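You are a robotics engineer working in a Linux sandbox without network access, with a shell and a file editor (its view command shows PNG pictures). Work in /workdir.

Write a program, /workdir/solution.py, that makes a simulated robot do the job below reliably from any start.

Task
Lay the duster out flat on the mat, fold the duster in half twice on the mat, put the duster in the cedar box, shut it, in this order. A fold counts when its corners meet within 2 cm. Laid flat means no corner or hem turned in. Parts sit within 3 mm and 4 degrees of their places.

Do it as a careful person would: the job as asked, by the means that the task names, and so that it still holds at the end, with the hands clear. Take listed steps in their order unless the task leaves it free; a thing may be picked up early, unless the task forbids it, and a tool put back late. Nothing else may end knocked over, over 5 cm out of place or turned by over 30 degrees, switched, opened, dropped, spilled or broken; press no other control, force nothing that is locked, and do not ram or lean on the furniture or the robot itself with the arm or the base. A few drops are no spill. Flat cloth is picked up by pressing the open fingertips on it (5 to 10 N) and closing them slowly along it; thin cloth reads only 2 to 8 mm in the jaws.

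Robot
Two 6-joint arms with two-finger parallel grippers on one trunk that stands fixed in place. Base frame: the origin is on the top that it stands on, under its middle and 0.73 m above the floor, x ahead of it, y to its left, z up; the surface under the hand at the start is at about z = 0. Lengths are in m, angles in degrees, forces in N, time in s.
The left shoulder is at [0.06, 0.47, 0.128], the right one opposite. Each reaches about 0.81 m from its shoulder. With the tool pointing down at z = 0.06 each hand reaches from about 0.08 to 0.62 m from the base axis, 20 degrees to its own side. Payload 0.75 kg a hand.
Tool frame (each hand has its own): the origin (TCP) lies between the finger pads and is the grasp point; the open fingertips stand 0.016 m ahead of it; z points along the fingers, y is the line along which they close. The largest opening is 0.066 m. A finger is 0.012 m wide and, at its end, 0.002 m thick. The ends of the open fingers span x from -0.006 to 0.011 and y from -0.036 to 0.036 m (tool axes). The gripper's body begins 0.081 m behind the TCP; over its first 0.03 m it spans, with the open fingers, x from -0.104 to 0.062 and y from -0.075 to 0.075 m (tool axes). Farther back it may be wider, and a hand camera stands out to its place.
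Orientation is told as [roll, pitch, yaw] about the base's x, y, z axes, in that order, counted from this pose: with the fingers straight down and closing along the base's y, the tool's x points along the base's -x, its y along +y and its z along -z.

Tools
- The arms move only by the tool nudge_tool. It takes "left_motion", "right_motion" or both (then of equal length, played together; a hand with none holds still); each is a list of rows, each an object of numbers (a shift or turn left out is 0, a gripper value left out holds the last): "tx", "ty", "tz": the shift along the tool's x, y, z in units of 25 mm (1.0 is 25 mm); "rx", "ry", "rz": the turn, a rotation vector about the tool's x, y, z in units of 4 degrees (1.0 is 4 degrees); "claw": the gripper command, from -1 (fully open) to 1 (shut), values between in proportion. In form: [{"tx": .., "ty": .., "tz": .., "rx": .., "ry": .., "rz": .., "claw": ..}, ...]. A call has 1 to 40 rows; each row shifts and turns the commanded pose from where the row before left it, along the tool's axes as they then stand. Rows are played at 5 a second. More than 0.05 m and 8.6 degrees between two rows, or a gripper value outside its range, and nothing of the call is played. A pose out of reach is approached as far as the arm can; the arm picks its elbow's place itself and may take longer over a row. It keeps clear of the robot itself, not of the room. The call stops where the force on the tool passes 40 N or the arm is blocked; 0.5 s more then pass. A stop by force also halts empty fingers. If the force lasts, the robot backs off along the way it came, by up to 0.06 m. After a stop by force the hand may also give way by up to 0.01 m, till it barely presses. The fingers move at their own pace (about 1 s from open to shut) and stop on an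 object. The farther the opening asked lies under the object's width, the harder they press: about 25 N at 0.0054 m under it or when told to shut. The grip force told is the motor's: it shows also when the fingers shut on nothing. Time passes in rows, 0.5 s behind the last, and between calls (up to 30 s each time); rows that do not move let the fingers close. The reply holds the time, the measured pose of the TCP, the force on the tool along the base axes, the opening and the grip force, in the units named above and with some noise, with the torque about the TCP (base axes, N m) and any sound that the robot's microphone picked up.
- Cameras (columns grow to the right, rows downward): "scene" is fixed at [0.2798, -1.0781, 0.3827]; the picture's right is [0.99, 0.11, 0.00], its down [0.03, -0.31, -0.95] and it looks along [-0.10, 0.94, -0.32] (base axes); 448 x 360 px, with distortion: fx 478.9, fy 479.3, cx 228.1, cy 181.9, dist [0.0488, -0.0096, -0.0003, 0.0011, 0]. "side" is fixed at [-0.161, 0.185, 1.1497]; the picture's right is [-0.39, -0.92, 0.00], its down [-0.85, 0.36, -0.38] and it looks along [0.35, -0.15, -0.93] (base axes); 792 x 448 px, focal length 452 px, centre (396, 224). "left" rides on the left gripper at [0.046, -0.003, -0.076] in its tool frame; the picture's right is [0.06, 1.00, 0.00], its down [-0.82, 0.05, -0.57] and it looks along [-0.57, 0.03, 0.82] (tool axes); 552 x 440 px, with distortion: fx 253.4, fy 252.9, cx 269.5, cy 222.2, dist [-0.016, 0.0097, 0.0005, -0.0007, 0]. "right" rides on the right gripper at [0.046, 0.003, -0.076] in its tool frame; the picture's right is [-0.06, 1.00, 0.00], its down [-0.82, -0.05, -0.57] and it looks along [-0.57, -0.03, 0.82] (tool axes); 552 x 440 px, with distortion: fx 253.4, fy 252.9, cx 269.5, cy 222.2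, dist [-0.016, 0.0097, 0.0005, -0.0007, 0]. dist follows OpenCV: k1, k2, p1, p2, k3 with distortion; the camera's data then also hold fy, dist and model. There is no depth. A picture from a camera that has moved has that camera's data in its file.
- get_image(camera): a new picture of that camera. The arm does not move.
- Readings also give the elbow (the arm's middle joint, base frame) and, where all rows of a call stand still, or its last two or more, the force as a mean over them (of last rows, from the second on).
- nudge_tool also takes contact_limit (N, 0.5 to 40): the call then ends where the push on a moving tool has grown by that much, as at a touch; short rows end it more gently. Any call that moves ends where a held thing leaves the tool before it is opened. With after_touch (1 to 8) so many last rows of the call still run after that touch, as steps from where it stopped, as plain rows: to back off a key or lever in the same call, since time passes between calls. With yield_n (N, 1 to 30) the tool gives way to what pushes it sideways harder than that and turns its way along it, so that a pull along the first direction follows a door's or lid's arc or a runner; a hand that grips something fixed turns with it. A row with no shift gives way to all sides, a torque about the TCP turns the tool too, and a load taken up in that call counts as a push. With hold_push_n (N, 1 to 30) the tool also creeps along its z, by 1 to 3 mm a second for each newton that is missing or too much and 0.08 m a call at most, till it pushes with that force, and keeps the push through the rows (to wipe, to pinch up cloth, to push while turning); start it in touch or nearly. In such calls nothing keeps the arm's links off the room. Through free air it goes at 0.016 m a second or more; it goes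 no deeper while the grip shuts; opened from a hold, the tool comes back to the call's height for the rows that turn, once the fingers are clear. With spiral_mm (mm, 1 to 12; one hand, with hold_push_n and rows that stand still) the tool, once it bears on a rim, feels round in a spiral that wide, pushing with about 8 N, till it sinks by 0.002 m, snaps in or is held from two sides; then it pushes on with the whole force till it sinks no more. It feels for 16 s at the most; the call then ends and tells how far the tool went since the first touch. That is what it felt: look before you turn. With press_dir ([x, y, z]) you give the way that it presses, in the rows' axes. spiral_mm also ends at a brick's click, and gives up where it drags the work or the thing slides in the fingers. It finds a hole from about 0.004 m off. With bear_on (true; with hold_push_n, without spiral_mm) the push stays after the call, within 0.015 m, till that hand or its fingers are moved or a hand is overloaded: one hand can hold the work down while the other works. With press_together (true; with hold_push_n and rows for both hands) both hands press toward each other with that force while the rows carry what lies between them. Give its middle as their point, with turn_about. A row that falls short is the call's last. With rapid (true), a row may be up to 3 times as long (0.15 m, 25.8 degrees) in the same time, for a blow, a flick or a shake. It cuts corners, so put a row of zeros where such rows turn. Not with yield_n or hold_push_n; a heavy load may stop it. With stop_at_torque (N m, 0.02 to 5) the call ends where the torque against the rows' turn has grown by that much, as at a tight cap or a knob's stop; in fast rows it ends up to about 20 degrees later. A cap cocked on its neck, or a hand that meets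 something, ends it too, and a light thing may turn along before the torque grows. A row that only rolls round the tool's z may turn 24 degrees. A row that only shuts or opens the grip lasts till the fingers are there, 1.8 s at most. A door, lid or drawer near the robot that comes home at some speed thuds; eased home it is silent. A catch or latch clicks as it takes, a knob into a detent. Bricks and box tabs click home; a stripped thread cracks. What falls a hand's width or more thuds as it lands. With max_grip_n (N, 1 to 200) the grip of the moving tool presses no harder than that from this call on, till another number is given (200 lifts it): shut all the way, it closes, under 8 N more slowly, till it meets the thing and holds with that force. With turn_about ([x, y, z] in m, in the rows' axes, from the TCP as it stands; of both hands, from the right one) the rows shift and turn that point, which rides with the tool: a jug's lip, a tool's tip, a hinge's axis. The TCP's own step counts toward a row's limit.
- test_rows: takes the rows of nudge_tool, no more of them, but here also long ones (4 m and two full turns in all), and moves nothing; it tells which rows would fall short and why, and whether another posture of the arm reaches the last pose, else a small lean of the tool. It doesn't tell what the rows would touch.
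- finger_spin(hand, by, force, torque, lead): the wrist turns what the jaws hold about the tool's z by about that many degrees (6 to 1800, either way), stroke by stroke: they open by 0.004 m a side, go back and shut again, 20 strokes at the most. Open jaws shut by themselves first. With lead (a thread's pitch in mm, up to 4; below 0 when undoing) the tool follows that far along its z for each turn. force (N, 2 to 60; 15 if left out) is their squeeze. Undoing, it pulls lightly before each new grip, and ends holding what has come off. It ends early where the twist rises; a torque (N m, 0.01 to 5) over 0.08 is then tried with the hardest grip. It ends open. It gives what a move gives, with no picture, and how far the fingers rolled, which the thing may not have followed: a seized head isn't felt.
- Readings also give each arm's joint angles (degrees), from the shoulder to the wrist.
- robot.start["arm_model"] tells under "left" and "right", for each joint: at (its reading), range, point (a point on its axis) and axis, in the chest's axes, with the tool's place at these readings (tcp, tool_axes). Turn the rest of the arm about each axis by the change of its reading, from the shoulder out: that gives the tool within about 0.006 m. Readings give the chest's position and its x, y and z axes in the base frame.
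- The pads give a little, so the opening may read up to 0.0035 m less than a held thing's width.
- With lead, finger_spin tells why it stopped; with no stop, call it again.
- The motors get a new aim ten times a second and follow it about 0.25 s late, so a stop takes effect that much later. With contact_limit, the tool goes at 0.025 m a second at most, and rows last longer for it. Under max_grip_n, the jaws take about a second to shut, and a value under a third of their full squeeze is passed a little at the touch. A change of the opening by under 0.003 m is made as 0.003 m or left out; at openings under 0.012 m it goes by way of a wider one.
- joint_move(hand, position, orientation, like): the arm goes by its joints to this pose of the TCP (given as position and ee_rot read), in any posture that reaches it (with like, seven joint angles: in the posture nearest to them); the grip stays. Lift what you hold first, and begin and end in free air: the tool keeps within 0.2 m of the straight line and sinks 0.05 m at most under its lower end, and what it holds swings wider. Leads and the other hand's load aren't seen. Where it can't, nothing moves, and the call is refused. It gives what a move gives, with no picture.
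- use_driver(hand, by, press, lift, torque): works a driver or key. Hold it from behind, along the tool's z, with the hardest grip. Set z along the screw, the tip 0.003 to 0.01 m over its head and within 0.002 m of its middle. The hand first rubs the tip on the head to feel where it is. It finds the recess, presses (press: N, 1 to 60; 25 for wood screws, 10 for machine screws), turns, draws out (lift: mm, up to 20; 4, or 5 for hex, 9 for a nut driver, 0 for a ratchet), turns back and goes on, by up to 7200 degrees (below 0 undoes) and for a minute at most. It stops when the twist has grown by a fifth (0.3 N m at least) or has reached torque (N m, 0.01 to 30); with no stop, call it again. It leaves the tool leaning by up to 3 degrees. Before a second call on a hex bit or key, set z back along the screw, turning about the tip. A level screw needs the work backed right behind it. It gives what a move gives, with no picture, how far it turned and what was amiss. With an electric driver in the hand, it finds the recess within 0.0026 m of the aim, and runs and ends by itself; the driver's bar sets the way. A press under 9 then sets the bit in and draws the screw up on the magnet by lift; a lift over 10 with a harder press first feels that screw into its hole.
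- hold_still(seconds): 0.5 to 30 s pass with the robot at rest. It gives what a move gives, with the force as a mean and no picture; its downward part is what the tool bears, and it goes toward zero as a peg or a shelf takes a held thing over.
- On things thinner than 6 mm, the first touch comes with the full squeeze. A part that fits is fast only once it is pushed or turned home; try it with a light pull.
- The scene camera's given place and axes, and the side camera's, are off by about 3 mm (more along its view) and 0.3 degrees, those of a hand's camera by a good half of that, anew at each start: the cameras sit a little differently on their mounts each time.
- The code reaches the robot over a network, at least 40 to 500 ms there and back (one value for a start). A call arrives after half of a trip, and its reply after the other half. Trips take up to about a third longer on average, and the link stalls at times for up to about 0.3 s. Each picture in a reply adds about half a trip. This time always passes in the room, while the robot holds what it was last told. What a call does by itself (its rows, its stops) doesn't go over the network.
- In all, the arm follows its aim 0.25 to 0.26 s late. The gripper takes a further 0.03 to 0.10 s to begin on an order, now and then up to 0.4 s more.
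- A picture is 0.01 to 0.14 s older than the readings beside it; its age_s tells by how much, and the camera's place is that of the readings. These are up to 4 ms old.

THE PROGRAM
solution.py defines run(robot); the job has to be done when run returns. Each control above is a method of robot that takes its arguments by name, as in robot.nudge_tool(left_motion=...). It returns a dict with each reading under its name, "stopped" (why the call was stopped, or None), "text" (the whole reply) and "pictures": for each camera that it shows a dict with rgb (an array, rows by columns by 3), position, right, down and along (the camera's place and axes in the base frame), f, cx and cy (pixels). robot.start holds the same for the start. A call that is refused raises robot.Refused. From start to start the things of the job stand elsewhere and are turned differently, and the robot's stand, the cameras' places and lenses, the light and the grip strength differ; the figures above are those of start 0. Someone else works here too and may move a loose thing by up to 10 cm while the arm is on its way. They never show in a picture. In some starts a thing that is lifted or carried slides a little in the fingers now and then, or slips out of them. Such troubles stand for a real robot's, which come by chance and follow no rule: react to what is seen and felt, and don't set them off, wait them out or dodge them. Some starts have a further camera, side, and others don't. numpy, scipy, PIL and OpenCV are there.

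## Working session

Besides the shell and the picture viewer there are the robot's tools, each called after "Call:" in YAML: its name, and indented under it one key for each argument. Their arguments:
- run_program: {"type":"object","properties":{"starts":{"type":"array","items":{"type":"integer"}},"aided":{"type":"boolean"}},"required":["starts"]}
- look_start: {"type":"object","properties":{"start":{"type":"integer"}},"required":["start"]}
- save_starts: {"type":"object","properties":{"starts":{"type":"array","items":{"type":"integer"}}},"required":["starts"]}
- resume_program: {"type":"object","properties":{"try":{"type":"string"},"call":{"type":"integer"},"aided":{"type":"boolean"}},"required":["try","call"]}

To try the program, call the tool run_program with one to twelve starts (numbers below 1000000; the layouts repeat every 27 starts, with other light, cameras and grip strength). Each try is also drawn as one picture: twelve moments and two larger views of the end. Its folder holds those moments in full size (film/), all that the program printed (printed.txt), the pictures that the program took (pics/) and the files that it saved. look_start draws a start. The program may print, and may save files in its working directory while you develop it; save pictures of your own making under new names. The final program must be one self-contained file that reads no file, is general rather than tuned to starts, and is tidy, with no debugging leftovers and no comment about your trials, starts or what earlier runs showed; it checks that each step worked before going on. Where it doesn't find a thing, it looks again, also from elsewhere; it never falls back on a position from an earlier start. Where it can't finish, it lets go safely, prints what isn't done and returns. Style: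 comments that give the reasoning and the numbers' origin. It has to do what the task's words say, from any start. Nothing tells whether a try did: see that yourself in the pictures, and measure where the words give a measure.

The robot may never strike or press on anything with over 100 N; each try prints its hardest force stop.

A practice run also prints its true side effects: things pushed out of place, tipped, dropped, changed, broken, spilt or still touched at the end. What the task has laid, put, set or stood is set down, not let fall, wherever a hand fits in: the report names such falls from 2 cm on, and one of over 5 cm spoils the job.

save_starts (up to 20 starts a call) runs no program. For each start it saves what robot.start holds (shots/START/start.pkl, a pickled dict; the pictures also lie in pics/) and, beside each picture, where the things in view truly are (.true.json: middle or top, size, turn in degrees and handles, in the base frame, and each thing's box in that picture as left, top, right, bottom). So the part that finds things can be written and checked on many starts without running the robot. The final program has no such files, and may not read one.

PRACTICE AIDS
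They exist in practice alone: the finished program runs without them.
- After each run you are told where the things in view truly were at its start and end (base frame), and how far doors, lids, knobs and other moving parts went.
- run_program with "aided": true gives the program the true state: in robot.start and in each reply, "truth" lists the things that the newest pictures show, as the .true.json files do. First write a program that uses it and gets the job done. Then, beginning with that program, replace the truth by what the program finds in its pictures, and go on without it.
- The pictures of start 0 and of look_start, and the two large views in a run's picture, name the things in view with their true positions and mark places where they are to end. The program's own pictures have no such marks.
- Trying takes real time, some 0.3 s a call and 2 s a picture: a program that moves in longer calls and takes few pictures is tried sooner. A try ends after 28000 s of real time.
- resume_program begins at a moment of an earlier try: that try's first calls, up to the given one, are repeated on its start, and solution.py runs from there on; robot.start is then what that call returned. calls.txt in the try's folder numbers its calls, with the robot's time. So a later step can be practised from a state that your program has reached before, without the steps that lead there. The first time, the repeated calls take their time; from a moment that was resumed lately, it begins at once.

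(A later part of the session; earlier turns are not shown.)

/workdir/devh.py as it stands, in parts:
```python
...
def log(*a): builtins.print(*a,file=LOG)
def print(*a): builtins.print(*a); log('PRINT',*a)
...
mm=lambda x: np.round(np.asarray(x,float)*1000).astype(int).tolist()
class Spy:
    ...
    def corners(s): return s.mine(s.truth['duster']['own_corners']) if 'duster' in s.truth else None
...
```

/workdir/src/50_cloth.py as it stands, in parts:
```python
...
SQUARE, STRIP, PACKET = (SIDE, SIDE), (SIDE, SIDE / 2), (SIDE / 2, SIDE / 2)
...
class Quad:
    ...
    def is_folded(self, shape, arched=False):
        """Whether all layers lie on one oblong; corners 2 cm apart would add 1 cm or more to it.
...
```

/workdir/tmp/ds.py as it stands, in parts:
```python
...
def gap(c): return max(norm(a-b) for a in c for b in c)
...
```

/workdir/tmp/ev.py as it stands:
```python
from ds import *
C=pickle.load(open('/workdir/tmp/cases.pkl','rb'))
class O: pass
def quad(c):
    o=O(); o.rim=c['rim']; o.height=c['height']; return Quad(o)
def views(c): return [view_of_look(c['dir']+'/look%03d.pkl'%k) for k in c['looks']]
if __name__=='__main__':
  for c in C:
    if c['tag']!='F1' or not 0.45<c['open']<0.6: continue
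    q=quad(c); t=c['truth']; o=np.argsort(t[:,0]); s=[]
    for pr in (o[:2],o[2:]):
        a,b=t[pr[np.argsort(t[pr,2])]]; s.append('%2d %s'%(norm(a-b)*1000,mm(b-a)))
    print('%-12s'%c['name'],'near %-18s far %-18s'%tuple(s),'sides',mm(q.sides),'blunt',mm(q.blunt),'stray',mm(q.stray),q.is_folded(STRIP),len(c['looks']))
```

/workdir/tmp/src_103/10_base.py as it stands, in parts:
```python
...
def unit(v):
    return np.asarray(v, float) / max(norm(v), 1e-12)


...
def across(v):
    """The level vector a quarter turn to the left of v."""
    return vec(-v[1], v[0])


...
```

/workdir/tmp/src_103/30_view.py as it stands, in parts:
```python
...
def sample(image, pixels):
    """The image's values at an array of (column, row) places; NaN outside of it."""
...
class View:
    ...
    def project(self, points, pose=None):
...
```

View /workdir/tmp/a.png

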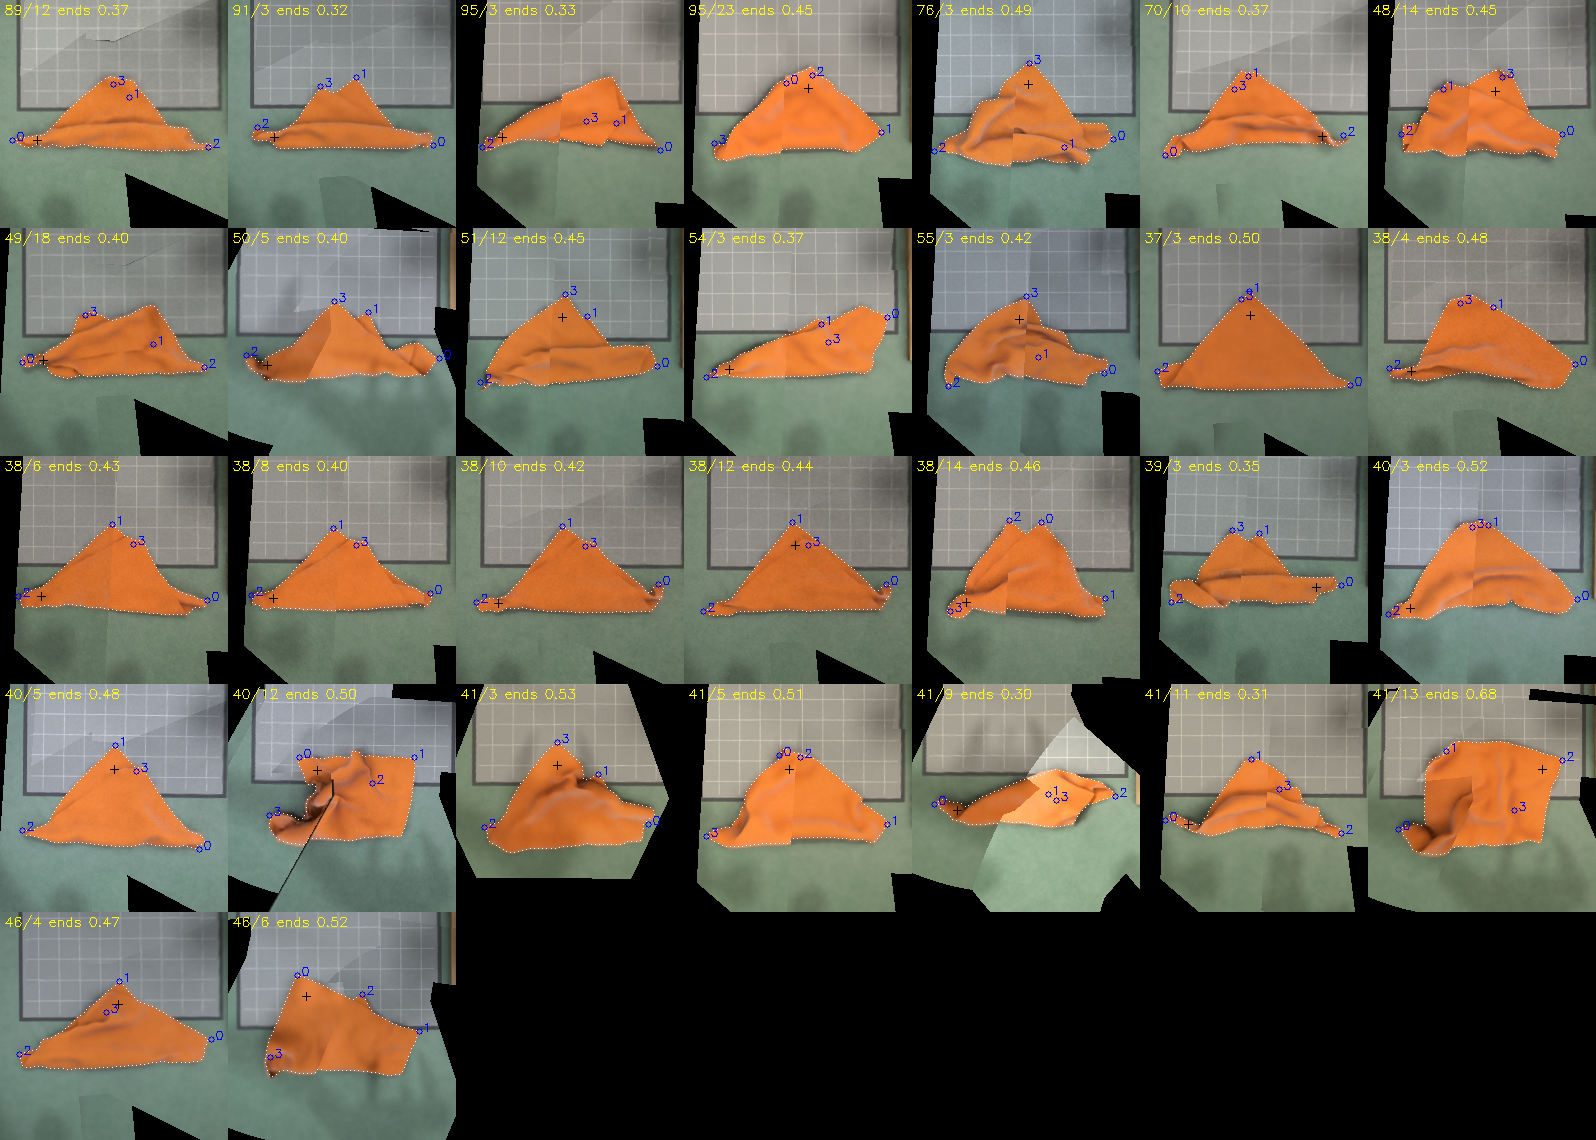

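```bash
cd /workdir/tmp && cat > top.py <<'E'
from ev import *
def edges(q,view,height,thr):
    green=np.log(view.rgb[...,1]+3); out=[]
    corner=q.corners[0]; ahead,aside=unit(q.corners[1]-corner),unit(q.corners[3]-corner)
    ways,depths,slopes=np.arange(0.03,0.075,0.002),np.arange(-0.002,0.03,0.0005),np.linspace(-0.2,0.2,21)
    for along,inward in((aside,ahead),(ahead,aside)):
        d=depths[:,None,None]+slopes[:,None]*(ways-0.015)
        P=corner+ways[:,None]*along+d[...,None]*inward
        g=sample(green,view.project(np.concatenate([P,np.full(P.shape[:-1]+(1,),height)],-1)))
        st=np.quantile(g[5:]-g[:-5],0.25,axis=2).max(1); dd=depths[:-5]+0.00125
        pk=np.flatnonzero((st==ndimage.maximum_filter1d(st,9))&(st>thr))
        out.append([(round(dd[k]*1000),round(float(st[k])*100)) for k in pk])
    return out
if __name__=='__main__':
  for tag in('box','F2'):
   for i,c in enumerate(C):
    if c['tag']!=tag or gap(c['truth'])>0.045: continue
    t=c['truth']; q=quad(c); v=views(c)[0]
    if v is None: continue
    top=t[t[:,2].argmax()]; ah=unit(q.corners[1]-q.corners[0]); r=top[:2]-q.corners[0]
    print(i,'%-11s'%c['name'],'g%2d'%(gap(t)*1000),int(q.is_folded(PACKET,tag=='box')),'top',mm([r@ah,r@across(ah)]),edges(q,v,c['height'],0.015))
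E
python3 top.py
```

```text
4 084:42 box  g17 1 top [12, 12] [[(6, 7), (26, 2)], [(8, 11)]]
12 084:47 box  g42 1 top [13, -2] [[(13, 4)], []]
19 091:50 box  g29 1 top [3, -1] [[(0, 32), (17, 3), (20, 3)], []]
22 091:51 box  g11 1 top [6, -2] [[(-1, 48)], [(-1, 6), (10, 2)]]
25 091:52 box  g17 1 top [2, 12] [[(0, 12)], [(10, 14)]]
28 091:53 box  g13 1 top [8, -3] [[(-1, 50), (9, 7)], [(-1, 4)]]
31 091:54 box  g14 1 top [2, 3] [[(-1, 31), (7, 2)], [(1, 15)]]
34 091:56 box  g16 1 top [17, -2] [[(2, 48), (15, 6), (24, 2), (28, 2)], [(-1, 2)]]
38 091:58 box  g28 1 top [20, -6] [[(-1, 12)], [(1, 2)]]
39 091:58 box  g27 1 top [20, -5] [[(-1, 9)], []]
40 091:58 box  g28 1 top [21, -5] [[(0, 10)], []]
43 091:58 box  g 9 1 top [9, 0] [[(2, 36)], [(0, 8), (8, 2)]]
46 091:59 box  g15 1 top [3, -3] [[(-1, 6)], [(1, 3)]]
49 095:60 box  g20 1 top [12, -1] [[(-1, 23), (10, 11)], []]
52 095:61 box  g18 0 top [14, -1] [[(0, 42), (10, 12)], [(-1, 8)]]
65 095:69 box  g36 0 top [9, -1] [[(0, 8), (7, 39)], [(9, 2)]]
68 095:71 box  g17 1 top [12, -1] [[(-1, 10), (3, 9), (12, 14)], [(-1, 4)]]
72 097:74 box  g21 0 top [0, 12] [[(-1, 15)], [(0, 8), (3, 8), (9, 11)]]
76 097:77 box  g14 1 top [2, 0] [[(2, 35)], [(1, 7), (11, 2)]]
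82 097:80 box  g15 1 top [10, 3] [[(11, 7)], [(2, 12)]]
83 097:80 box  g20 1 top [16, 4] [[(17, 5)], [(2, 15)]]
87 097:81 box  g14 1 top [2, 4] [[(-1, 14), (5, 3)], [(2, 12)]]
92 097:83 box  g30 0 top [5, 5] [[(0, 27), (22, 2), (27, 3)], [(3, 14), (10, 3)]]
94 102:43 box  g22 0 top [10, 13] [[(0, 12), (13, 6), (23, 2)], [(-1, 5), (9, 19)]]
97 103:84 box  g14 1 top [3, 3] [[(2, 10), (12, 11)], [(9, 17)]]
102 103:86 box  g10 1 top [6, 0] [[(-1, 47)], [(0, 9), (12, 2)]]
105 103:87 box  g25 1 top [16, 12] [[(2, 41), (15, 7)], [(0, 4), (13, 6)]]
108 103:88 box  g12 1 top [1, -1] [[(0, 13)], [(0, 5)]]
112 103:90 box  g15 1 top [6, 4] [[(0, 32), (9, 7)], [(2, 16)]]
115 103:91 box  g15 0 top [14, 3] [[(-1, 8), (12, 6)], [(0, 6)]]
120 103:93 box  g18 1 top [9, 5] [[(0, 37), (9, 7)], [(2, 18)]]
123 103:94 box  g12 1 top [10, -3] [[(-1, 7), (8, 8)], [(-1, 3)]]
126 103:95 box  g33 0 top [-20, 27] [[(-1, 2)], [(2, 2), (27, 7)]]
129 106:87 box  g17 0 top [10, -1] [[(11, 10)], []]
3 084:42 F2   g20 1 top [9, 6] [[(24, 2)], [(9, 2)]]
11 084:47 F2   g28 0 top [24, 1] [[(16, 12)], []]
14 085:43 F2   g12 1 top [4, 9] [[(6, 9)], [(2, 9), (13, 26)]]
16 091:49 F2   g22 0 top [2, 3] [[(19, 3), (28, 3)], [(-1, 4)]]
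18 091:50 F2   g26 1 top [2, -2] [[(15, 2)], [(-1, 5)]]
21 091:51 F2   g13 1 top [5, 1] [[(0, 9)], [(1, 6)]]
24 091:52 F2   g14 1 top [-2, 6] [[(0, 10)], [(4, 5)]]
27 091:53 F2   g14 1 top [8, 3] [[(9, 6)], [(4, 6)]]
30 091:54 F2   g17 1 top [7, 10] [[], [(2, 10), (11, 6), (14, 7)]]
33 091:56 F2   g19 0 top [21, 6] [[(21, 6), (25, 2)], [(7, 6)]]
37 091:58 F2   g28 0 top [24, -4] [[], [(-1, 10), (4, 8)]]
42 091:58 F2   g 9 1 top [6, 0] [[], [(0, 30)]]
45 091:59 F2   g15 1 top [5, 2] [[], [(0, 10), (5, 9)]]
48 095:60 F2   g23 0 top [15, -3] [[(9, 10)], [(0, 19), (7, 2)]]
51 095:61 F2   g16 1 top [8, 1] [[(6, 14), (9, 13)], []]
54 095:62 F2   g32 0 top [6, 1] [[(4, 8)], [(3, 33)]]
56 095:63 F2   g33 0 top [23, 0] [[(20, 12)], [(2, 40)]]
58 095:65 F2   g31 0 top [24, 3] [[(20, 11)], []]
60 095:67 F2   g26 0 top [5, 18] [[(15, 12)], [(1, 4)]]
62 095:68 F2   g15 0 top [3, 1] [[(1, 6)], []]
64 095:69 F2   g33 0 top [17, -1] [[(13, 10)], [(-1, 22)]]
67 095:71 F2   g18 1 top [12, -2] [[(10, 3)], [(2, 32)]]
71 097:74 F2   g 8 1 top [3, 6] [[(2, 3)], [(4, 9)]]
75 097:77 F2   g13 1 top [1, 3] [[(3, 19)], []]
79 097:79 F2   g18 0 top [11, -1] [[], [(12, 22), (15, 21)]]
81 097:80 F2   g15 1 top [10, 2] [[(8, 5)], [(3, 13)]]
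86 097:81 F2   g11 1 top [1, 6] [[], [(5, 17), (11, 31)]]
89 097:82 F2   g19 1 top [2, 11] [[(1, 6)], [(11, 27)]]
91 097:83 F2   g28 0 top [13, 5] [[(12, 8), (28, 6)], [(2, 16), (5, 15)]]
93 102:43 F2   g12 1 top [4, 8] [[(8, 7), (18, 2)], [(9, 18)]]
96 103:84 F2   g22 1 top [7, 5] [[(8, 9)], [(4, 19)]]
99 103:85 F2   g27 0 top [16, 11] [[(9, 5)], [(11, 17)]]
101 103:86 F2   g15 1 top [1, 5] [[(0, 4)], [(3, 3)]]
104 103:87 F2   g18 1 top [12, -2] [[(10, 8)], [(-1, 19)]]
107 103:88 F2   g11 1 top [1, 3] [[(0, 3)], [(-1, 7), (4, 5)]]
111 103:90 F2   g18 1 top [6, 5] [[(3, 9)], [(6, 24)]]
114 103:91 F2   g 9 1 top [9, 2] [[(6, 2)], [(4, 20)]]
117 103:92 F2   g24 0 top [20, 2] [[(18, 2), (23, 2)], []]
119 103:93 F2   g15 1 top [7, 0] [[(11, 9)], []]
122 103:94 F2   g11 1 top [8, -3] [[(7, 10)], []]
125 103:95 F2   g13 1 top [11, 1] [[], []]
127 105:87 F2   g18 1 top [12, -2] [[(11, 8)], [(-1, 8)]]
128 106:87 F2   g18 1 top [12, -2] [[(10, 7)], [(-1, 7), (9, 2)]]
```

```bash
cd /workdir && cat src/40_mat.py src/55_box.py src/80_lid.py
```

```text
# ---------------------------------------------------------------- the mat as a yardstick

# The cutting mat is 0.40 m square, with light lines every 40 mm and a dark rim 8 mm wide.
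MAT_SIZE = 0.40
MAT_LINES = np.arange(-4, 5) * 0.04
MAT_RIM = MAT_SIZE / 2 - 0.004


def mat_marks():
    """Points on the lines, clear of their crossings: place, normal, and +1 if light, -1 if dark."""
    along = vec(np.add.outer(MAT_LINES[:-1], [0.012, 0.028]).ravel(), -0.172, 0.172)
    marks = [(np.roll([offset, spot], axis), np.roll([1, 0], axis), 1 if abs(offset) < MAT_RIM else -1)
             for axis in (0, 1) for offset in vec(MAT_LINES, -MAT_RIM, MAT_RIM) for spot in along]
    places, normals, signs = (np.array(column, float) for column in zip(*marks))
    return np.pad(places, ((0, 0), (0, 1))), np.pad(normals, ((0, 0), (0, 1))), signs


def grey_shades(view):
    """Log brightness, without the black fingers and the warm-coloured cloth and wood."""
    rgb = blur(view.rgb, 1.2)
    brightest = rgb.max(2)
    black = brightest < 0.27 * np.percentile(brightest, 80)
    warm = rgb[..., 0] - rgb[..., 2] > 0.35 * brightest
    return np.where(grow(black | warm, 1), np.nan, np.log(view.rgb.mean(2) + 4)).astype(np.float32)


def grid_attitude(view, shades):
    """The camera's true attitude and the grid's yaw, from lines that must cross at right angles."""
    lines = cv2.createLineSegmentDetector(scale=1.0, quant=0.7).detect(view.rgb.mean(2).astype(np.uint8))[0]
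    if lines is None:
        return None
    ends = lines.reshape(-1, 2, 2)
    lengths = np.linalg.norm(ends[:, 0] - ends[:, 1], axis=1)
    clear = np.where(grow(np.isnan(shades), 3), np.nan, 0).astype(np.float32)
    steep = (view.rays(ends.mean(1)) @ view.pose[:3, :3].T)[:, 2] < -0.5
    keep = (lengths > 10) & np.isfinite(sample(clear, ends.mean(1))) & steep
    if keep.sum() < 20:
        return None
    planes = np.cross(view.rays(ends[keep, 0]), view.rays(ends[keep, 1])) @ view.pose[:3, :3].T
    best = (0.0, None, None)
    for tilt in np.radians(np.mgrid[-10:10.1:0.5, -10:10.1:0.5].reshape(2, -1).T):
        turn = rotation(vec(tilt, 0))
        level = planes @ turn.T
        fourfold = np.exp(4j * np.arctan2(level[:, 1], level[:, 0]))
        mean = np.sum(lengths[keep] * fourfold)
        for width in (0.4, 0.1):
            agree = lengths[keep] / (1 + (np.angle(fourfold / mean) / width) ** 2)
            mean = np.sum(agree * fourfold)
        if agree.sum() > best[0]:
            best = (agree.sum(), turn @ view.pose[:3, :3], np.degrees(np.angle(mean)) / 4)
    return best[1:]


def rough_mat_fit(view, shades, mat=None):
    """The camera's pose over the mat to some millimetres, by sliding the grid over a top view."""
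    found = grid_attitude(view, shades)
    if found is None:
        return None
    R, yaw = found
    if mat is not None:
        yaw = bearing(mat[:3, 0]) + wrap(yaw - bearing(mat[:3, 0]), 90)
    # The hand is turned about its fingertips, which the readings place well.
    tcp = view.arm.pose[:3, 3]
    camera = pose_of(tcp + R @ view.pose[:3, :3].T @ (view.pose[:3, 3] - tcp), R)
    camera = pose_of(np.zeros(3), spin("z", -yaw)) @ camera
    chart = Chart(camera[:3, 3], 1.3, 0.002)
    top = chart.draw(view, shades, pose=camera)
    places, normals, signs = mat_marks()
    score = 0
    for axis in (0, 1):
        for sign, reach, most in ((1, 3, 0.08), (-1, 4, 0.3)):
            ridge = np.minimum(*(sign * (top - np.roll(top, by, axis)) for by in (reach, -reach)))
            ridge = blur(np.clip(np.nan_to_num(ridge), 0, most), 2.0)
            comb = np.zeros((201, 201), np.float32)
            cells = np.round(places[(normals[:, axis] > 0) & (signs == sign), :2] / chart.cell).astype(int)
            comb[tuple(cells.T + 100)] = 1
            score = score + cv2.filter2D(ridge - blur(ridge, 10), -1, comb, borderType=cv2.BORDER_CONSTANT)
    if mat is not None:
        expected = spin("z", -yaw)[:2, :2] @ mat[:2, 3]
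        score = np.where(np.linalg.norm(chart.places - expected, axis=2) < 0.07, score, -1)
    middle = chart.places[np.unravel_index(np.argmax(score), score.shape)]
    return shifted(camera, -vec(middle, 0))


def fine_mat_fit(view, shades, camera, reaches=(0.012, 0.008, 0.004, 0.003)):
    """Fits the camera's pose over the mat to the lines; gives it and its covariance, or None."""
    places, normals, signs = mat_marks()
    beside = np.where(signs > 0, 0.005, 0.008)[:, None, None] * normals[:, None]
    for reach in reaches:
        offsets = np.arange(-reach, reach + 1e-6, 0.0005)
        probes = places[:, None] + normals[:, None] * offsets[:, None]
        on, before, behind = (sample(shades, view.project(probes + k * beside, camera)) for k in (0, -1, 1))
        ridge = np.minimum((on - before) * signs[:, None], (on - behind) * signs[:, None])
        whole = np.isfinite(ridge).all(1)
        ridge = cv2.GaussianBlur(np.nan_to_num(ridge), (5, 1), 0)
        peak, height = ridge.argmax(1), ridge.max(1)
        seen = whole & (height > np.where(signs > 0, 0.03, 0.12)) & (peak > 0) & (peak < len(offsets) - 1)
        if min(np.sum(seen & (normals[:, axis] > 0)) for axis in (0, 1)) < 15:
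            return None
        near_peak = np.abs(np.arange(len(offsets)) - peak[:, None]) < 8
        weights = (np.clip(ridge - 0.6 * height[:, None], 0, None) * near_peak)[seen]
        found = places[seen] + normals[seen] * (weights @ offsets / weights.sum(1))[:, None]
        rays = view.rays(view.project(found, camera))
        # 0.4 pixels, as they fall on the mat.
        distance = np.linalg.norm(places[seen] - camera[:3, 3], axis=1)
        spread = 0.4 * distance ** 2 / camera[2, 3] / view.focal[0] + 0.0002

        def misses(change):
            hits = hit_level(camera @ pose_of(change[:3], rotation(change[3:])), rays)
            return ((hits - places[seen]) * normals[seen]).sum(1) / spread

        fit = least_squares(misses, np.zeros(6), loss="soft_l1")
        camera = camera @ pose_of(fit.x[:3], rotation(fit.x[3:]))
    # A grid that is one line off loses a rim; a bad fit leaves most marks off their lines.
    rim_shown = whole & (signs < 0)
    if np.median(np.abs(fit.fun)) > 0.4 or np.sum(seen & (signs < 0)) < max(8, 0.6 * rim_shown.sum()):
        return None
    return camera, np.linalg.inv(fit.jac.T @ fit.jac)


class Calibration:
    """Finds the mat and the arms' errors together, from the hand cameras' views of its grid."""

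    def __init__(self, rig):
        self.rig = rig
        self.mat = None
        self.sights = []

    def count(self, arm):
        return sum(view.arm is arm for view, _, _ in self.sights)

    def add(self, view):
        shades = grey_shades(view)
        fit = None
        if self.count(view.arm) >= 3:
            fit = fine_mat_fit(view, shades, inverse(self.mat) @ view.pose)
        if fit is None:
            camera = rough_mat_fit(view, shades, self.mat)
            fit = camera is not None and fine_mat_fit(view, shades, camera)
        if not fit:
            return False
        camera, covariance = fit
        if self.mat is None:
            rough = view.pose @ inverse(camera)
            self.mat = pose_of(vec(rough[:2, 3], 0), spin("z", bearing(rough[:3, 0])))
        # Play in the gears adds about 0.4 mm and 0.07 degrees that no fixed offset explains.
        covariance = covariance + np.diag(vec([0.0004] * 3, np.radians([0.07] * 3)) ** 2)
        self.sights.append((view, camera, np.linalg.cholesky(np.linalg.inv(covariance)).T))
        self.solve()
        view.pose = view.arm.camera_pose(view.angles, view.told)
        return True

    def solve(self):
        arms = self.rig.arms

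        def unpack(x):
            errors = dict(zip(arms, x[3:].reshape(2, -1) * ERROR_SPREAD))
            return pose_of(vec(x[:2] * 0.01, 0), spin("z", x[2])), errors

        def misses(x):
            mat, errors = unpack(x)
            parts = [x[3:]]
            for view, camera, weight in self.sights:
                miss = inverse(mat @ camera) @ view.arm.camera_pose(view.angles, view.told, errors[view.arm])
                parts.append(weight @ vec(miss[:3, 3], rotvec_of(miss[:3, :3])))
            return np.concatenate(parts)

        guess = vec(self.mat[:2, 3] / 0.01, bearing(self.mat[:3, 0]), *(arm.errors / ERROR_SPREAD for arm in arms))
        fit = least_squares(misses, guess, loss="soft_l1", f_scale=2.5, max_nfev=8)
        self.mat, errors = unpack(fit.x)
        for arm in arms:
            arm.errors = errors[arm]
# ---------------------------------------------------------------- seeing the box and its lid

# Measured on the parts.  Heights count from the bench; box and lid stand on a board 11 mm thick.
BOX_OUTER, BOX_INNER = 0.194, 0.180
BOX_FLOOR, BOX_RIM = 0.017, 0.059
LID_ON_BOARD, LID_ON_BOX = 0.022, 0.064     # the height of the lid's upper face
KNOB_HEIGHT, KNOB_WIDTH = 0.018, 0.0255


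def log_colours(view, darkest=0.3):
    """Log of red, green and blue; NaN where the black fingers are in the way."""
    brightest = view.rgb.max(2)
    black = grow(shrink(brightest < darkest * np.percentile(brightest, 80), 4), 7)
    return np.where(black[..., None], np.nan, np.log(view.rgb + 6)).astype(np.float32)


def colours_at(view, colours, places, height):
    return sample(colours, view.project(np.dstack([places, np.full(places.shape[:2], height)])))


def contrast(inner, outer):
    """How unlike two log colours are; hue counts more than brightness, which shadows change."""
    step = inner - outer
    return np.sqrt(step.mean(-1) ** 2 + 9 * (step[..., 0] - step[..., 1]) ** 2)


def edge_offsets(view, colours, places, normals, height, reach, strength_of=contrast, probes=(-0.001, 0.001)):
    """How far along each normal the strongest edge lies (NaN if none does), and which are in view."""
    offsets = np.arange(-reach, reach + 1e-6, 0.00025)
    strength = strength_of(*(colours_at(view, colours, places[:, None] + normals[:, None] * (offsets[:, None] + by),
                                        height) for by in probes))
    in_view = np.isfinite(strength).all(1)
    strength = np.nan_to_num(strength)
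    peak, most = strength.argmax(1), strength.max(1)
    weights = np.clip(strength - 0.7 * most[:, None], 1e-9, None)
    weights *= np.abs(np.arange(len(offsets)) - peak[:, None]) < 6
    seen = in_view & (most > 0.06) & (peak > 0) & (peak < len(offsets) - 1)
    return np.where(seen, weights @ offsets / weights.sum(1), np.nan), in_view


def robust_fit(A, offsets):
    """Solves A x = offsets in spite of stray edges; tells which rows agree within 1 mm."""
    seen = np.isfinite(offsets)
    if seen.sum() < 12:
        return np.zeros(A.shape[1]), seen & False
    x = least_squares(lambda x: A[seen] @ x - 1000 * offsets[seen], np.zeros(A.shape[1]),
                      loss="cauchy", f_scale=0.5).x / 1000
    return x, np.abs(A @ x - offsets) < 0.001


def square_marks(size, yaw):
    """Points along a square's sides, and their outward normals."""
    normals = np.repeat([heading(yaw + 90 * side) for side in range(4)], 25, axis=0)
    along = np.tile(np.linspace(-0.45, 0.45, 25), 4) * size
    return normals * size / 2 + normals[:, ::-1] * [-1, 1] * along[:, None], normals, along


def search_square(view, height, sizes, knob):
    """The middle and yaw of the wooden square that fits best, by sliding it over top views."""
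    colours, cell, best = log_colours(view), 0.002, (0.0, None, None)
    run = round(min(sizes) / cell)
    for yaw in range(0, 90, 3):
        grid = Chart((0, 0), 0.6, cell).places @ spin("z", yaw)[:2, :2].T + view.pose[:2, 3]
        top, sides = colours_at(view, colours, grid, height), []
        for axis in (0, 1):
            edges = np.nan_to_num(contrast(np.roll(top, 1, axis), np.roll(top, -1, axis)))
            lines = cv2.blur(np.minimum(edges, 0.3), (run, 1) if axis == 0 else (1, run))
            sides += [np.roll(lines, round(sign * size / 2 / cell), axis) for size in sizes for sign in (1, -1)]
        wood = np.nan_to_num(top[..., 0] - top[..., 1]) > 0.2
        score = np.sqrt(np.maximum(sides, 0)).mean(0) * (cv2.blur(wood.astype(np.float32), (run, run)) > 0.4)
        if knob and wood.any():
            red = colours_at(view, colours, grid, height + KNOB_HEIGHT)[..., 0]
            red = np.nan_to_num(red, nan=np.median(top[..., 0][wood]))
            score *= cv2.blur(red, (31, 31)) - cv2.blur(red, (9, 9)) > 0.1
        if score.max() > best[0]:
            best = (score.max(), grid[np.unravel_index(score.argmax(), score.shape)], yaw)
    return best[1:]


def box_in(view):
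    """The open box's middle and yaw, from the inner edge of its rim; None if it does not show."""
    middle, yaw = search_square(view, BOX_RIM, (BOX_OUTER, BOX_INNER), knob=False)
    if middle is None:
        return None
    for reach in (0.009, 0.004, 0.003):
        places, normals, along = square_marks(BOX_INNER, yaw)
        # The rim's top is lighter than the wall inside.
        offsets, in_view = edge_offsets(view, log_colours(view), middle + places, normals, BOX_RIM, reach,
                                        lambda wall, rim: (rim - wall).mean(-1))
        change, agree = robust_fit(np.c_[normals, -along, np.ones(len(along))], offsets)
        middle, yaw = middle + change[:2], yaw + np.degrees(change[2])
    sound = agree.reshape(4, -1).sum(1).min() >= 5 and agree.sum() > 0.7 * in_view.sum() and abs(change[3]) < 0.0025
    return (middle, wrap(yaw, 90)) if sound else None


def knob_in(view, middle, height):
    """The middle of the dark knob on a lid at this height; None if it is not near 'middle'."""
    normals = np.array([heading(angle) for angle in range(0, 360, 6)])
    colours = log_colours(view, darkest=0)      # the knob is nearly as dark as the fingers
    for reach in (0.009, 0.004, 0.002):
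        # The head's rounded edge shows as a dark line, which its shadow does not displace.
        offsets, _ = edge_offsets(view, colours, middle + normals * KNOB_WIDTH / 2, normals, height + KNOB_HEIGHT, reach,
                                  lambda top, edge, lid: (np.minimum(top, lid) - edge).mean(-1), (-0.002, 0, 0.002))
        change, agree = robust_fit(normals, offsets)
        middle = middle + change
    return middle if agree.mean() > 0.45 else None


def lid_in(view, height):
    """The lid's middle, its yaw and how far it lies above this height; None if it does not show."""
    middle, yaw = search_square(view, height, (BOX_OUTER,), knob=True)
    middle = None if middle is None else knob_in(view, middle, height)
    if middle is None:
        return None
    for reach in (0.007, 0.004):
        places, normals, along = square_marks(BOX_OUTER, yaw)
        # Each side may be off by itself: the board's edge, or the lid's flank, shows right beside it.
        offsets, _ = edge_offsets(view, log_colours(view), middle + places, normals, height, reach)
        change, agree = robust_fit(np.c_[np.repeat(np.eye(4), 25, axis=0), -along], offsets)
        yaw += np.degrees(change[4])
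    # A lid that lies higher is nearer to the camera and looks larger.
    rise = change[:4].mean() / (BOX_OUTER / 2) * (view.pose[2, 3] - height)
    return (middle, wrap(yaw, 90), rise) if agree.sum() >= 35 else None
# ---------------------------------------------------------------- the lid

class Shut:
    """A plan: the left hand takes the lid by its knob and sets it into the box's mouth."""

    def __init__(self, arm, lid, height, box, hand_yaw):
        self.arm = arm
        self.lid = pose_of(vec(lid[0], height), spin("z", lid[1]))
        self.seat = pose_of(vec(box[0], LID_ON_BOX), spin("z", lid[1] + wrap(box[1] - lid[1], 90)))
        self.grasp = tip_pose(vec(lid[0], height + 0.003), attitude(hand_yaw))

    def way(self, held):
        """The hand's poses for a lid that lies at 'held' in its axes; the lid's plug clears the rim."""
        return [pose_of(vec(lid[:2, 3], height), lid[:3, :3]) @ inverse(held)
                for lid, height in ((self.lid, 0.1), (self.seat, 0.1), (self.seat, LID_ON_BOX))]

    def before(self):
        return {self.arm: shifted(self.grasp, 0.035 * UP)}

    def stages(self, rig):
        return approach(rig, self.before()) + [{self.arm: pose}
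                                               for pose in [self.grasp] + self.way(inverse(self.grasp) @ self.lid)]

    def holds_knob(self):
        return abs(self.arm.width - KNOB_WIDTH) < 0.004

    def take(self, rig):
        """Where the lid then lies in the hand's axes; None if the knob was not there."""
        arm = self.arm
        come_to(rig, self.before(), 0.05)
        # The hand's camera sees the knob to the last, in case the lid has been moved meanwhile.
        knob = knob_in(rig.look(arm), self.lid[:2, 3], self.lid[2, 3])
        if knob is None or norm(knob - self.lid[:2, 3]) > 0.004:
            return None
        rig.sink_toward(arm, self.grasp, (0.015, 0.005, 0.0))
        rig.jaws([arm], 0.0, rows=6)
        if not self.holds_knob():
            return None
        held = inverse(arm.pose) @ self.lid
        held[1, 3] = 0.0                    # the jaws centre the knob between them
        return held

    def carry(self, rig):
        arm, held = self.arm, self.take(rig)
        if held is not None:
            *high, seat = self.way(held)
            if not rig.move({arm: high}, speed=0.11) and self.holds_knob():
                rig.sink_toward(arm, seat, (0.022, 0.016, 0.012, 0.009))
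            self.set_down(rig)
        rig.jaws([arm], 0.05, rows=4)
        rise(rig, [arm], 0.13)

    def set_down(self, rig):
        """Sinks in steps of 2.5 mm until the lid is borne by what is under it."""
        arm, idle = self.arm, None
        while self.holds_knob() and tip_of(arm.aim)[2] > LID_ON_BOARD - 0.005:
            rig.play({arm: [(shifted(arm.aim, -0.0025 * UP), None)] + [(None, None)] * 3})
            idle = arm.force[2] if idle is None else min(idle, arm.force[2])
            if arm.force[2] > idle + 4.5:
                break
```

```bash
cd /workdir && for d in runs/0[89]*_start* runs/10*_start*; do grep -a "^FOUND" $d/log.txt 2>/dev/null | sed "s|^|${d#runs/} |" | sed 's/array//' ; done | awk '{print}' | cut -c1-150 | tail -70; ls runs/103_start84 | grep -v -e look -e out0; cat runs/103_start84/printed.txt | head
```

```text
095_start61 FOUND box [290.  200.5] [-0.6143] (([290.3, 201. ,  35. ]), -90.0, 0) t998 #532
095_start69 FOUND box [280.8 201. ] [-0.2384] (([280.7, 201.2,  35. ]), -90.0, 0) t825 #442
095_start69 FOUND box [280.9 201.3] [-0.2497] (([280.7, 201.2,  35. ]), -90.0, 0) t882 #467
095_start71 FOUND box [286.9 206.3] [0.5028] (([286.6, 207. ,  35. ]), -90.0, 0) t630 #325
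095_start71 FOUND box [287.3 206.7] [0.3747] (([286.6, 207. ,  35. ]), -90.0, 0) t688 #350
095_start71 FOUND lid [ 61.7 206.3] [0.5076 0.0233] (([ 61.7, 205.2,  27. ]), -90.0, 0) t700 #359
095_start71 FOUND lid [287.2 205. ] [0.4518 0.0637] (([287.7, 206. ,  69. ]), -90.0, 0) t742 #382
097_start74 FOUND box [276.9 205.7] [0.0728] (([276.9, 205.5,  35. ]), -90.0, 0) t340 #189
097_start74 FOUND box [277.1 205.5] [0.0899] (([276.9, 205.5,  35. ]), -90.0, 0) t398 #213
097_start74 FOUND lid [ 41.3 261.2] [7.1858 0.0219] (([ 40.8, 260. ,  27. ]), -83.0, 0) t403 #216
097_start74 FOUND lid [278.  204.9] [0.1232 0.0642] (([277.9, 205.5,  69. ]), -90.0, 0) t443 #238
097_start77 FOUND box [289.5 202.9] [-0.3376] (([290.1, 202.4,  35. ]), -90.0, 0) t403 #265
097_start77 FOUND box [289.9 203.1] [-0.3065] (([290.1, 202.4,  35. ]), -90.0, 0) t451 #289
097_start77 FOUND lid [ 65.  203.7] [-0.279   0.0238] (([ 65.1, 203.4,  27. ]), -90.0, 0) t454 #292
097_start77 FOUND lid [291.  203.2] [-0.295   0.0635] (([291.1, 202.4,  69. ]), -90.0, 0) t490 #315
097_start80 FOUND box [285.7 202.1] [-0.274] (([285.8, 201.8,  35. ]), -90.0, 0) t294 #179
097_start80 FOUND box [285.8 202.4] [-0.2628] (([285.8, 201.8,  35. ]), -90.0, 0) t339 #211
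097_start80 FOUND box [285.8 202.3] [-0.2505] (([285.8, 201.8,  35. ]), -90.0, 0) t380 #239
097_start80 FOUND box [285.7 202.3] [-0.2196] (([285.8, 201.8,  35. ]), -90.0, 0) t429 #263
097_start81 FOUND box [282.9 205.4] [0.2238] (([282.8, 205.5,  35. ]), -90.0, 0) t338 #187
097_start81 FOUND box [282.5 205.4] [0.2296] (([282.8, 205.5,  35. ]), -90.0, 0) t393 #212
097_start81 FOUND lid [ 35.5 226.2] [11.0833  0.022 ] (([ 34.7, 225.7,  27. ]), -79.0, 0) t397 #215
097_start81 FOUND lid [281.5 204.6] [0.2055 0.0643] (([281.8, 205.5,  69. ]), -90.0, 0) t436 #237
097_start82 FOUND box [289.7 204.2] [0.0488] (([289.7, 204.3,  35. ]), -90.0, 0) t326 #196
097_start83 FOUND box [292.5 205.4] [-0.174] (([293.2, 205.9,  35. ]), -90.0, 0) t380 #237
097_start83 FOUND box [292.6 205.5] [-0.1505] (([293.2, 205.9,  35. ]), -90.0, 0) t430 #262
097_start83 FOUND lid [ 67.9 204.7] [-0.1148  0.0245] (([ 68.2, 206.1,  27. ]), -90.0, 0) t436 #268
097_start83 FOUND lid [ 76.6 175.6] [-0.361   0.0229] (([ 76.1, 177.1,  27. ]), -90.0, 0) t452 #283
097_start83 FOUND lid [292.9 205.5] [-0.3439  0.0638] (([293.2, 205.9,  69. ]), -90.0, 0) t488 #306
102_start43 FOUND box [293.  200.4] [-0.5296] (([293. , 200.3,  35. ]), -90.0, 0) t352 #9
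102_start43 FOUND box [293.2 200.5] [-0.5275] (([293. , 200.3,  35. ]), -90.0, 0) t405 #37
103_start84 FOUND box [282.6 209.6] [-0.0691] (([282.3, 208.9,  35. ]), -91.0, 0) t969 #563
103_start84 FOUND box [282.7 209.3] [-0.0772] (([282.3, 208.9,  35. ]), -91.0, 0) t1024 #591
103_start84 FOUND lid [ 52.3 235.7] [-8.8482  0.0212] (([ 51.9, 235. ,  27. ]), 170.0, 0) t1030 #597
103_start84 FOUND lid [282.8 208.3] [-0.0767  0.0636] (([282.3, 207.9,  69. ]), 179.0, 0) t1065 #619
103_start86 FOUND box [288.5 200.5] [-0.5239] (([289.2, 200.7,  35. ]), -90.0, 0) t353 #191
103_start86 FOUND box [289.  200.6] [-0.5241] (([289.2, 200.7,  35. ]), -90.0, 0) t413 #219
103_start86 FOUND lid [ 63.4 201.1] [-0.5319  0.024 ] (([ 64.2, 202.6,  27. ]), -90.0, 0) t421 #225
103_start86 FOUND lid [289.1 200.2] [-0.4779  0.0634] (([289.2, 200.7,  69. ]), -90.0, 0) t462 #248
103_start87 FOUND box [286.2 210.5] [0.7236] (([285.8, 210. ,  35. ]), -90.0, 0) t266 #177
103_start87 FOUND box [286.3 210.6] [0.682] (([285.8, 210. ,  35. ]), -90.0, 0) t320 #206
103_start87 FOUND lid [ 61.4 207.9] [0.7844 0.0245] (([ 60.8, 207.1,  27. ]), -90.0, 0) t326 #212
103_start87 FOUND lid [285.6 210.2] [0.363  0.0642] (([285.8, 210. ,  69. ]), -90.0, 0) t358 #233
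103_start88 FOUND box [288.8 201. ] [-0.5487] (([288.9, 201. ,  35. ]), -90.0, 0) t372 #202
103_start88 FOUND box [288.9 200.9] [-0.5434] (([288.9, 201. ,  35. ]), -90.0, 0) t433 #231
103_start88 FOUND lid [ 63.6 202.1] [-0.5029  0.0245] (([ 63.9, 203. ,  27. ]), -90.0, 0) t440 #237
103_start88 FOUND lid [288.7 200.7] [0.0967 0.0636] (([288.9, 201. ,  69. ]), -89.0, 0) t479 #258
103_start90 FOUND box [292.1 202.2] [-1.0281] (([291.9, 201.3,  35. ]), -90.0, 0) t377 #229
103_start90 FOUND box [292.7 202.9] [-1.0293] (([291.9, 201.3,  35. ]), -90.0, 0) t430 #258
103_start90 FOUND lid [ 64.6 214.3] [9.6809 0.0229] (([ 65.1, 213.1,  27. ]), -170.0, 0) t436 #264
103_start90 FOUND lid [294.2 202.1] [-1.0913  0.065 ] (([293.9, 201.3,  69. ]), 180.0, 0) t468 #286
103_start91 FOUND box [286.  202.2] [0.1325] (([286.2, 203.2,  35. ]), -90.0, 0) t865 #520
103_start91 FOUND box [286.5 202.2] [0.1496] (([286.2, 203.2,  35. ]), -90.0, 0) t920 #549
103_start91 FOUND box [286.3 202.4] [0.1032] (([286.2, 203.2,  35. ]), -90.0, 0) t930 #556
103_start93 FOUND box [291.6 193.3] [-1.195] (([291.6, 193.7,  35. ]), -90.0, 0) t803 #471
103_start93 FOUND box [291.4 193.3] [-1.2074] (([291.6, 193.7,  35. ]), -90.0, 0) t870 #508
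103_start93 FOUND lid [ 56.6 251.7] [8.2234 0.0221] (([ 56.8, 251.8,  27. ]), -81.0, 0) t874 #511
103_start93 FOUND lid [291.9 192.7] [-1.0933  0.0643] (([291.5, 192.7,  69. ]), -90.0, 0) t908 #533
103_start94 FOUND box [293.2 199.4] [-0.4022] (([293.4, 199.8,  35. ]), -90.0, 0) t360 #209
103_start94 FOUND box [293.3 199.7] [-0.4182] (([293.4, 199.8,  35. ]), -90.0, 0) t414 #237
103_start94 FOUND lid [ 68.3 201. ] [-0.3618  0.0236] (([ 68.4, 201.3,  27. ]), -90.0, 0) t417 #240
103_start94 FOUND lid [293.6 198.6] [-0.4517  0.0641] (([294.4, 199.7,  69. ]), -90.0, 0) t455 #263
103_start95 FOUND box [294.1 202.8] [-0.2257] (([294. , 202.6,  35. ]), -90.0, 0) t694 #408
103_start95 FOUND box [294.1 202.9] [-0.2354] (([294. , 202.6,  35. ]), -90.0, 0) t753 #436
103_start95 FOUND box [294.  202.6] [-0.2427] (([294. , 202.6,  35. ]), -90.0, 0) t763 #443
104_start87 FOUND box [286.1 210.8] [0.7616] (([285.8, 210. ,  35. ]), -90.0, 0) t268 #9
105_start87 FOUND box [285.9 210.6] [0.7282] (([285.8, 210. ,  35. ]), -90.0, 0) t268 #9
105_start87 FOUND box [286.3 210.7] [0.7379] (([285.8, 210. ,  35. ]), -90.0, 0) t323 #44
106_start87 FOUND box [285.9 210.9] [0.7629] (([285.8, 210. ,  35. ]), -90.0, 0) t268 #9
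106_start87 FOUND box [286.9 211. ] [0.736] (([285.8, 210. ,  35. ]), -90.0, 0) t328 #46
calls.txt
film
film.png
log.txt
pics
printed.txt
solution.py
Done: the duster is folded twice and lies in the shut box.
```

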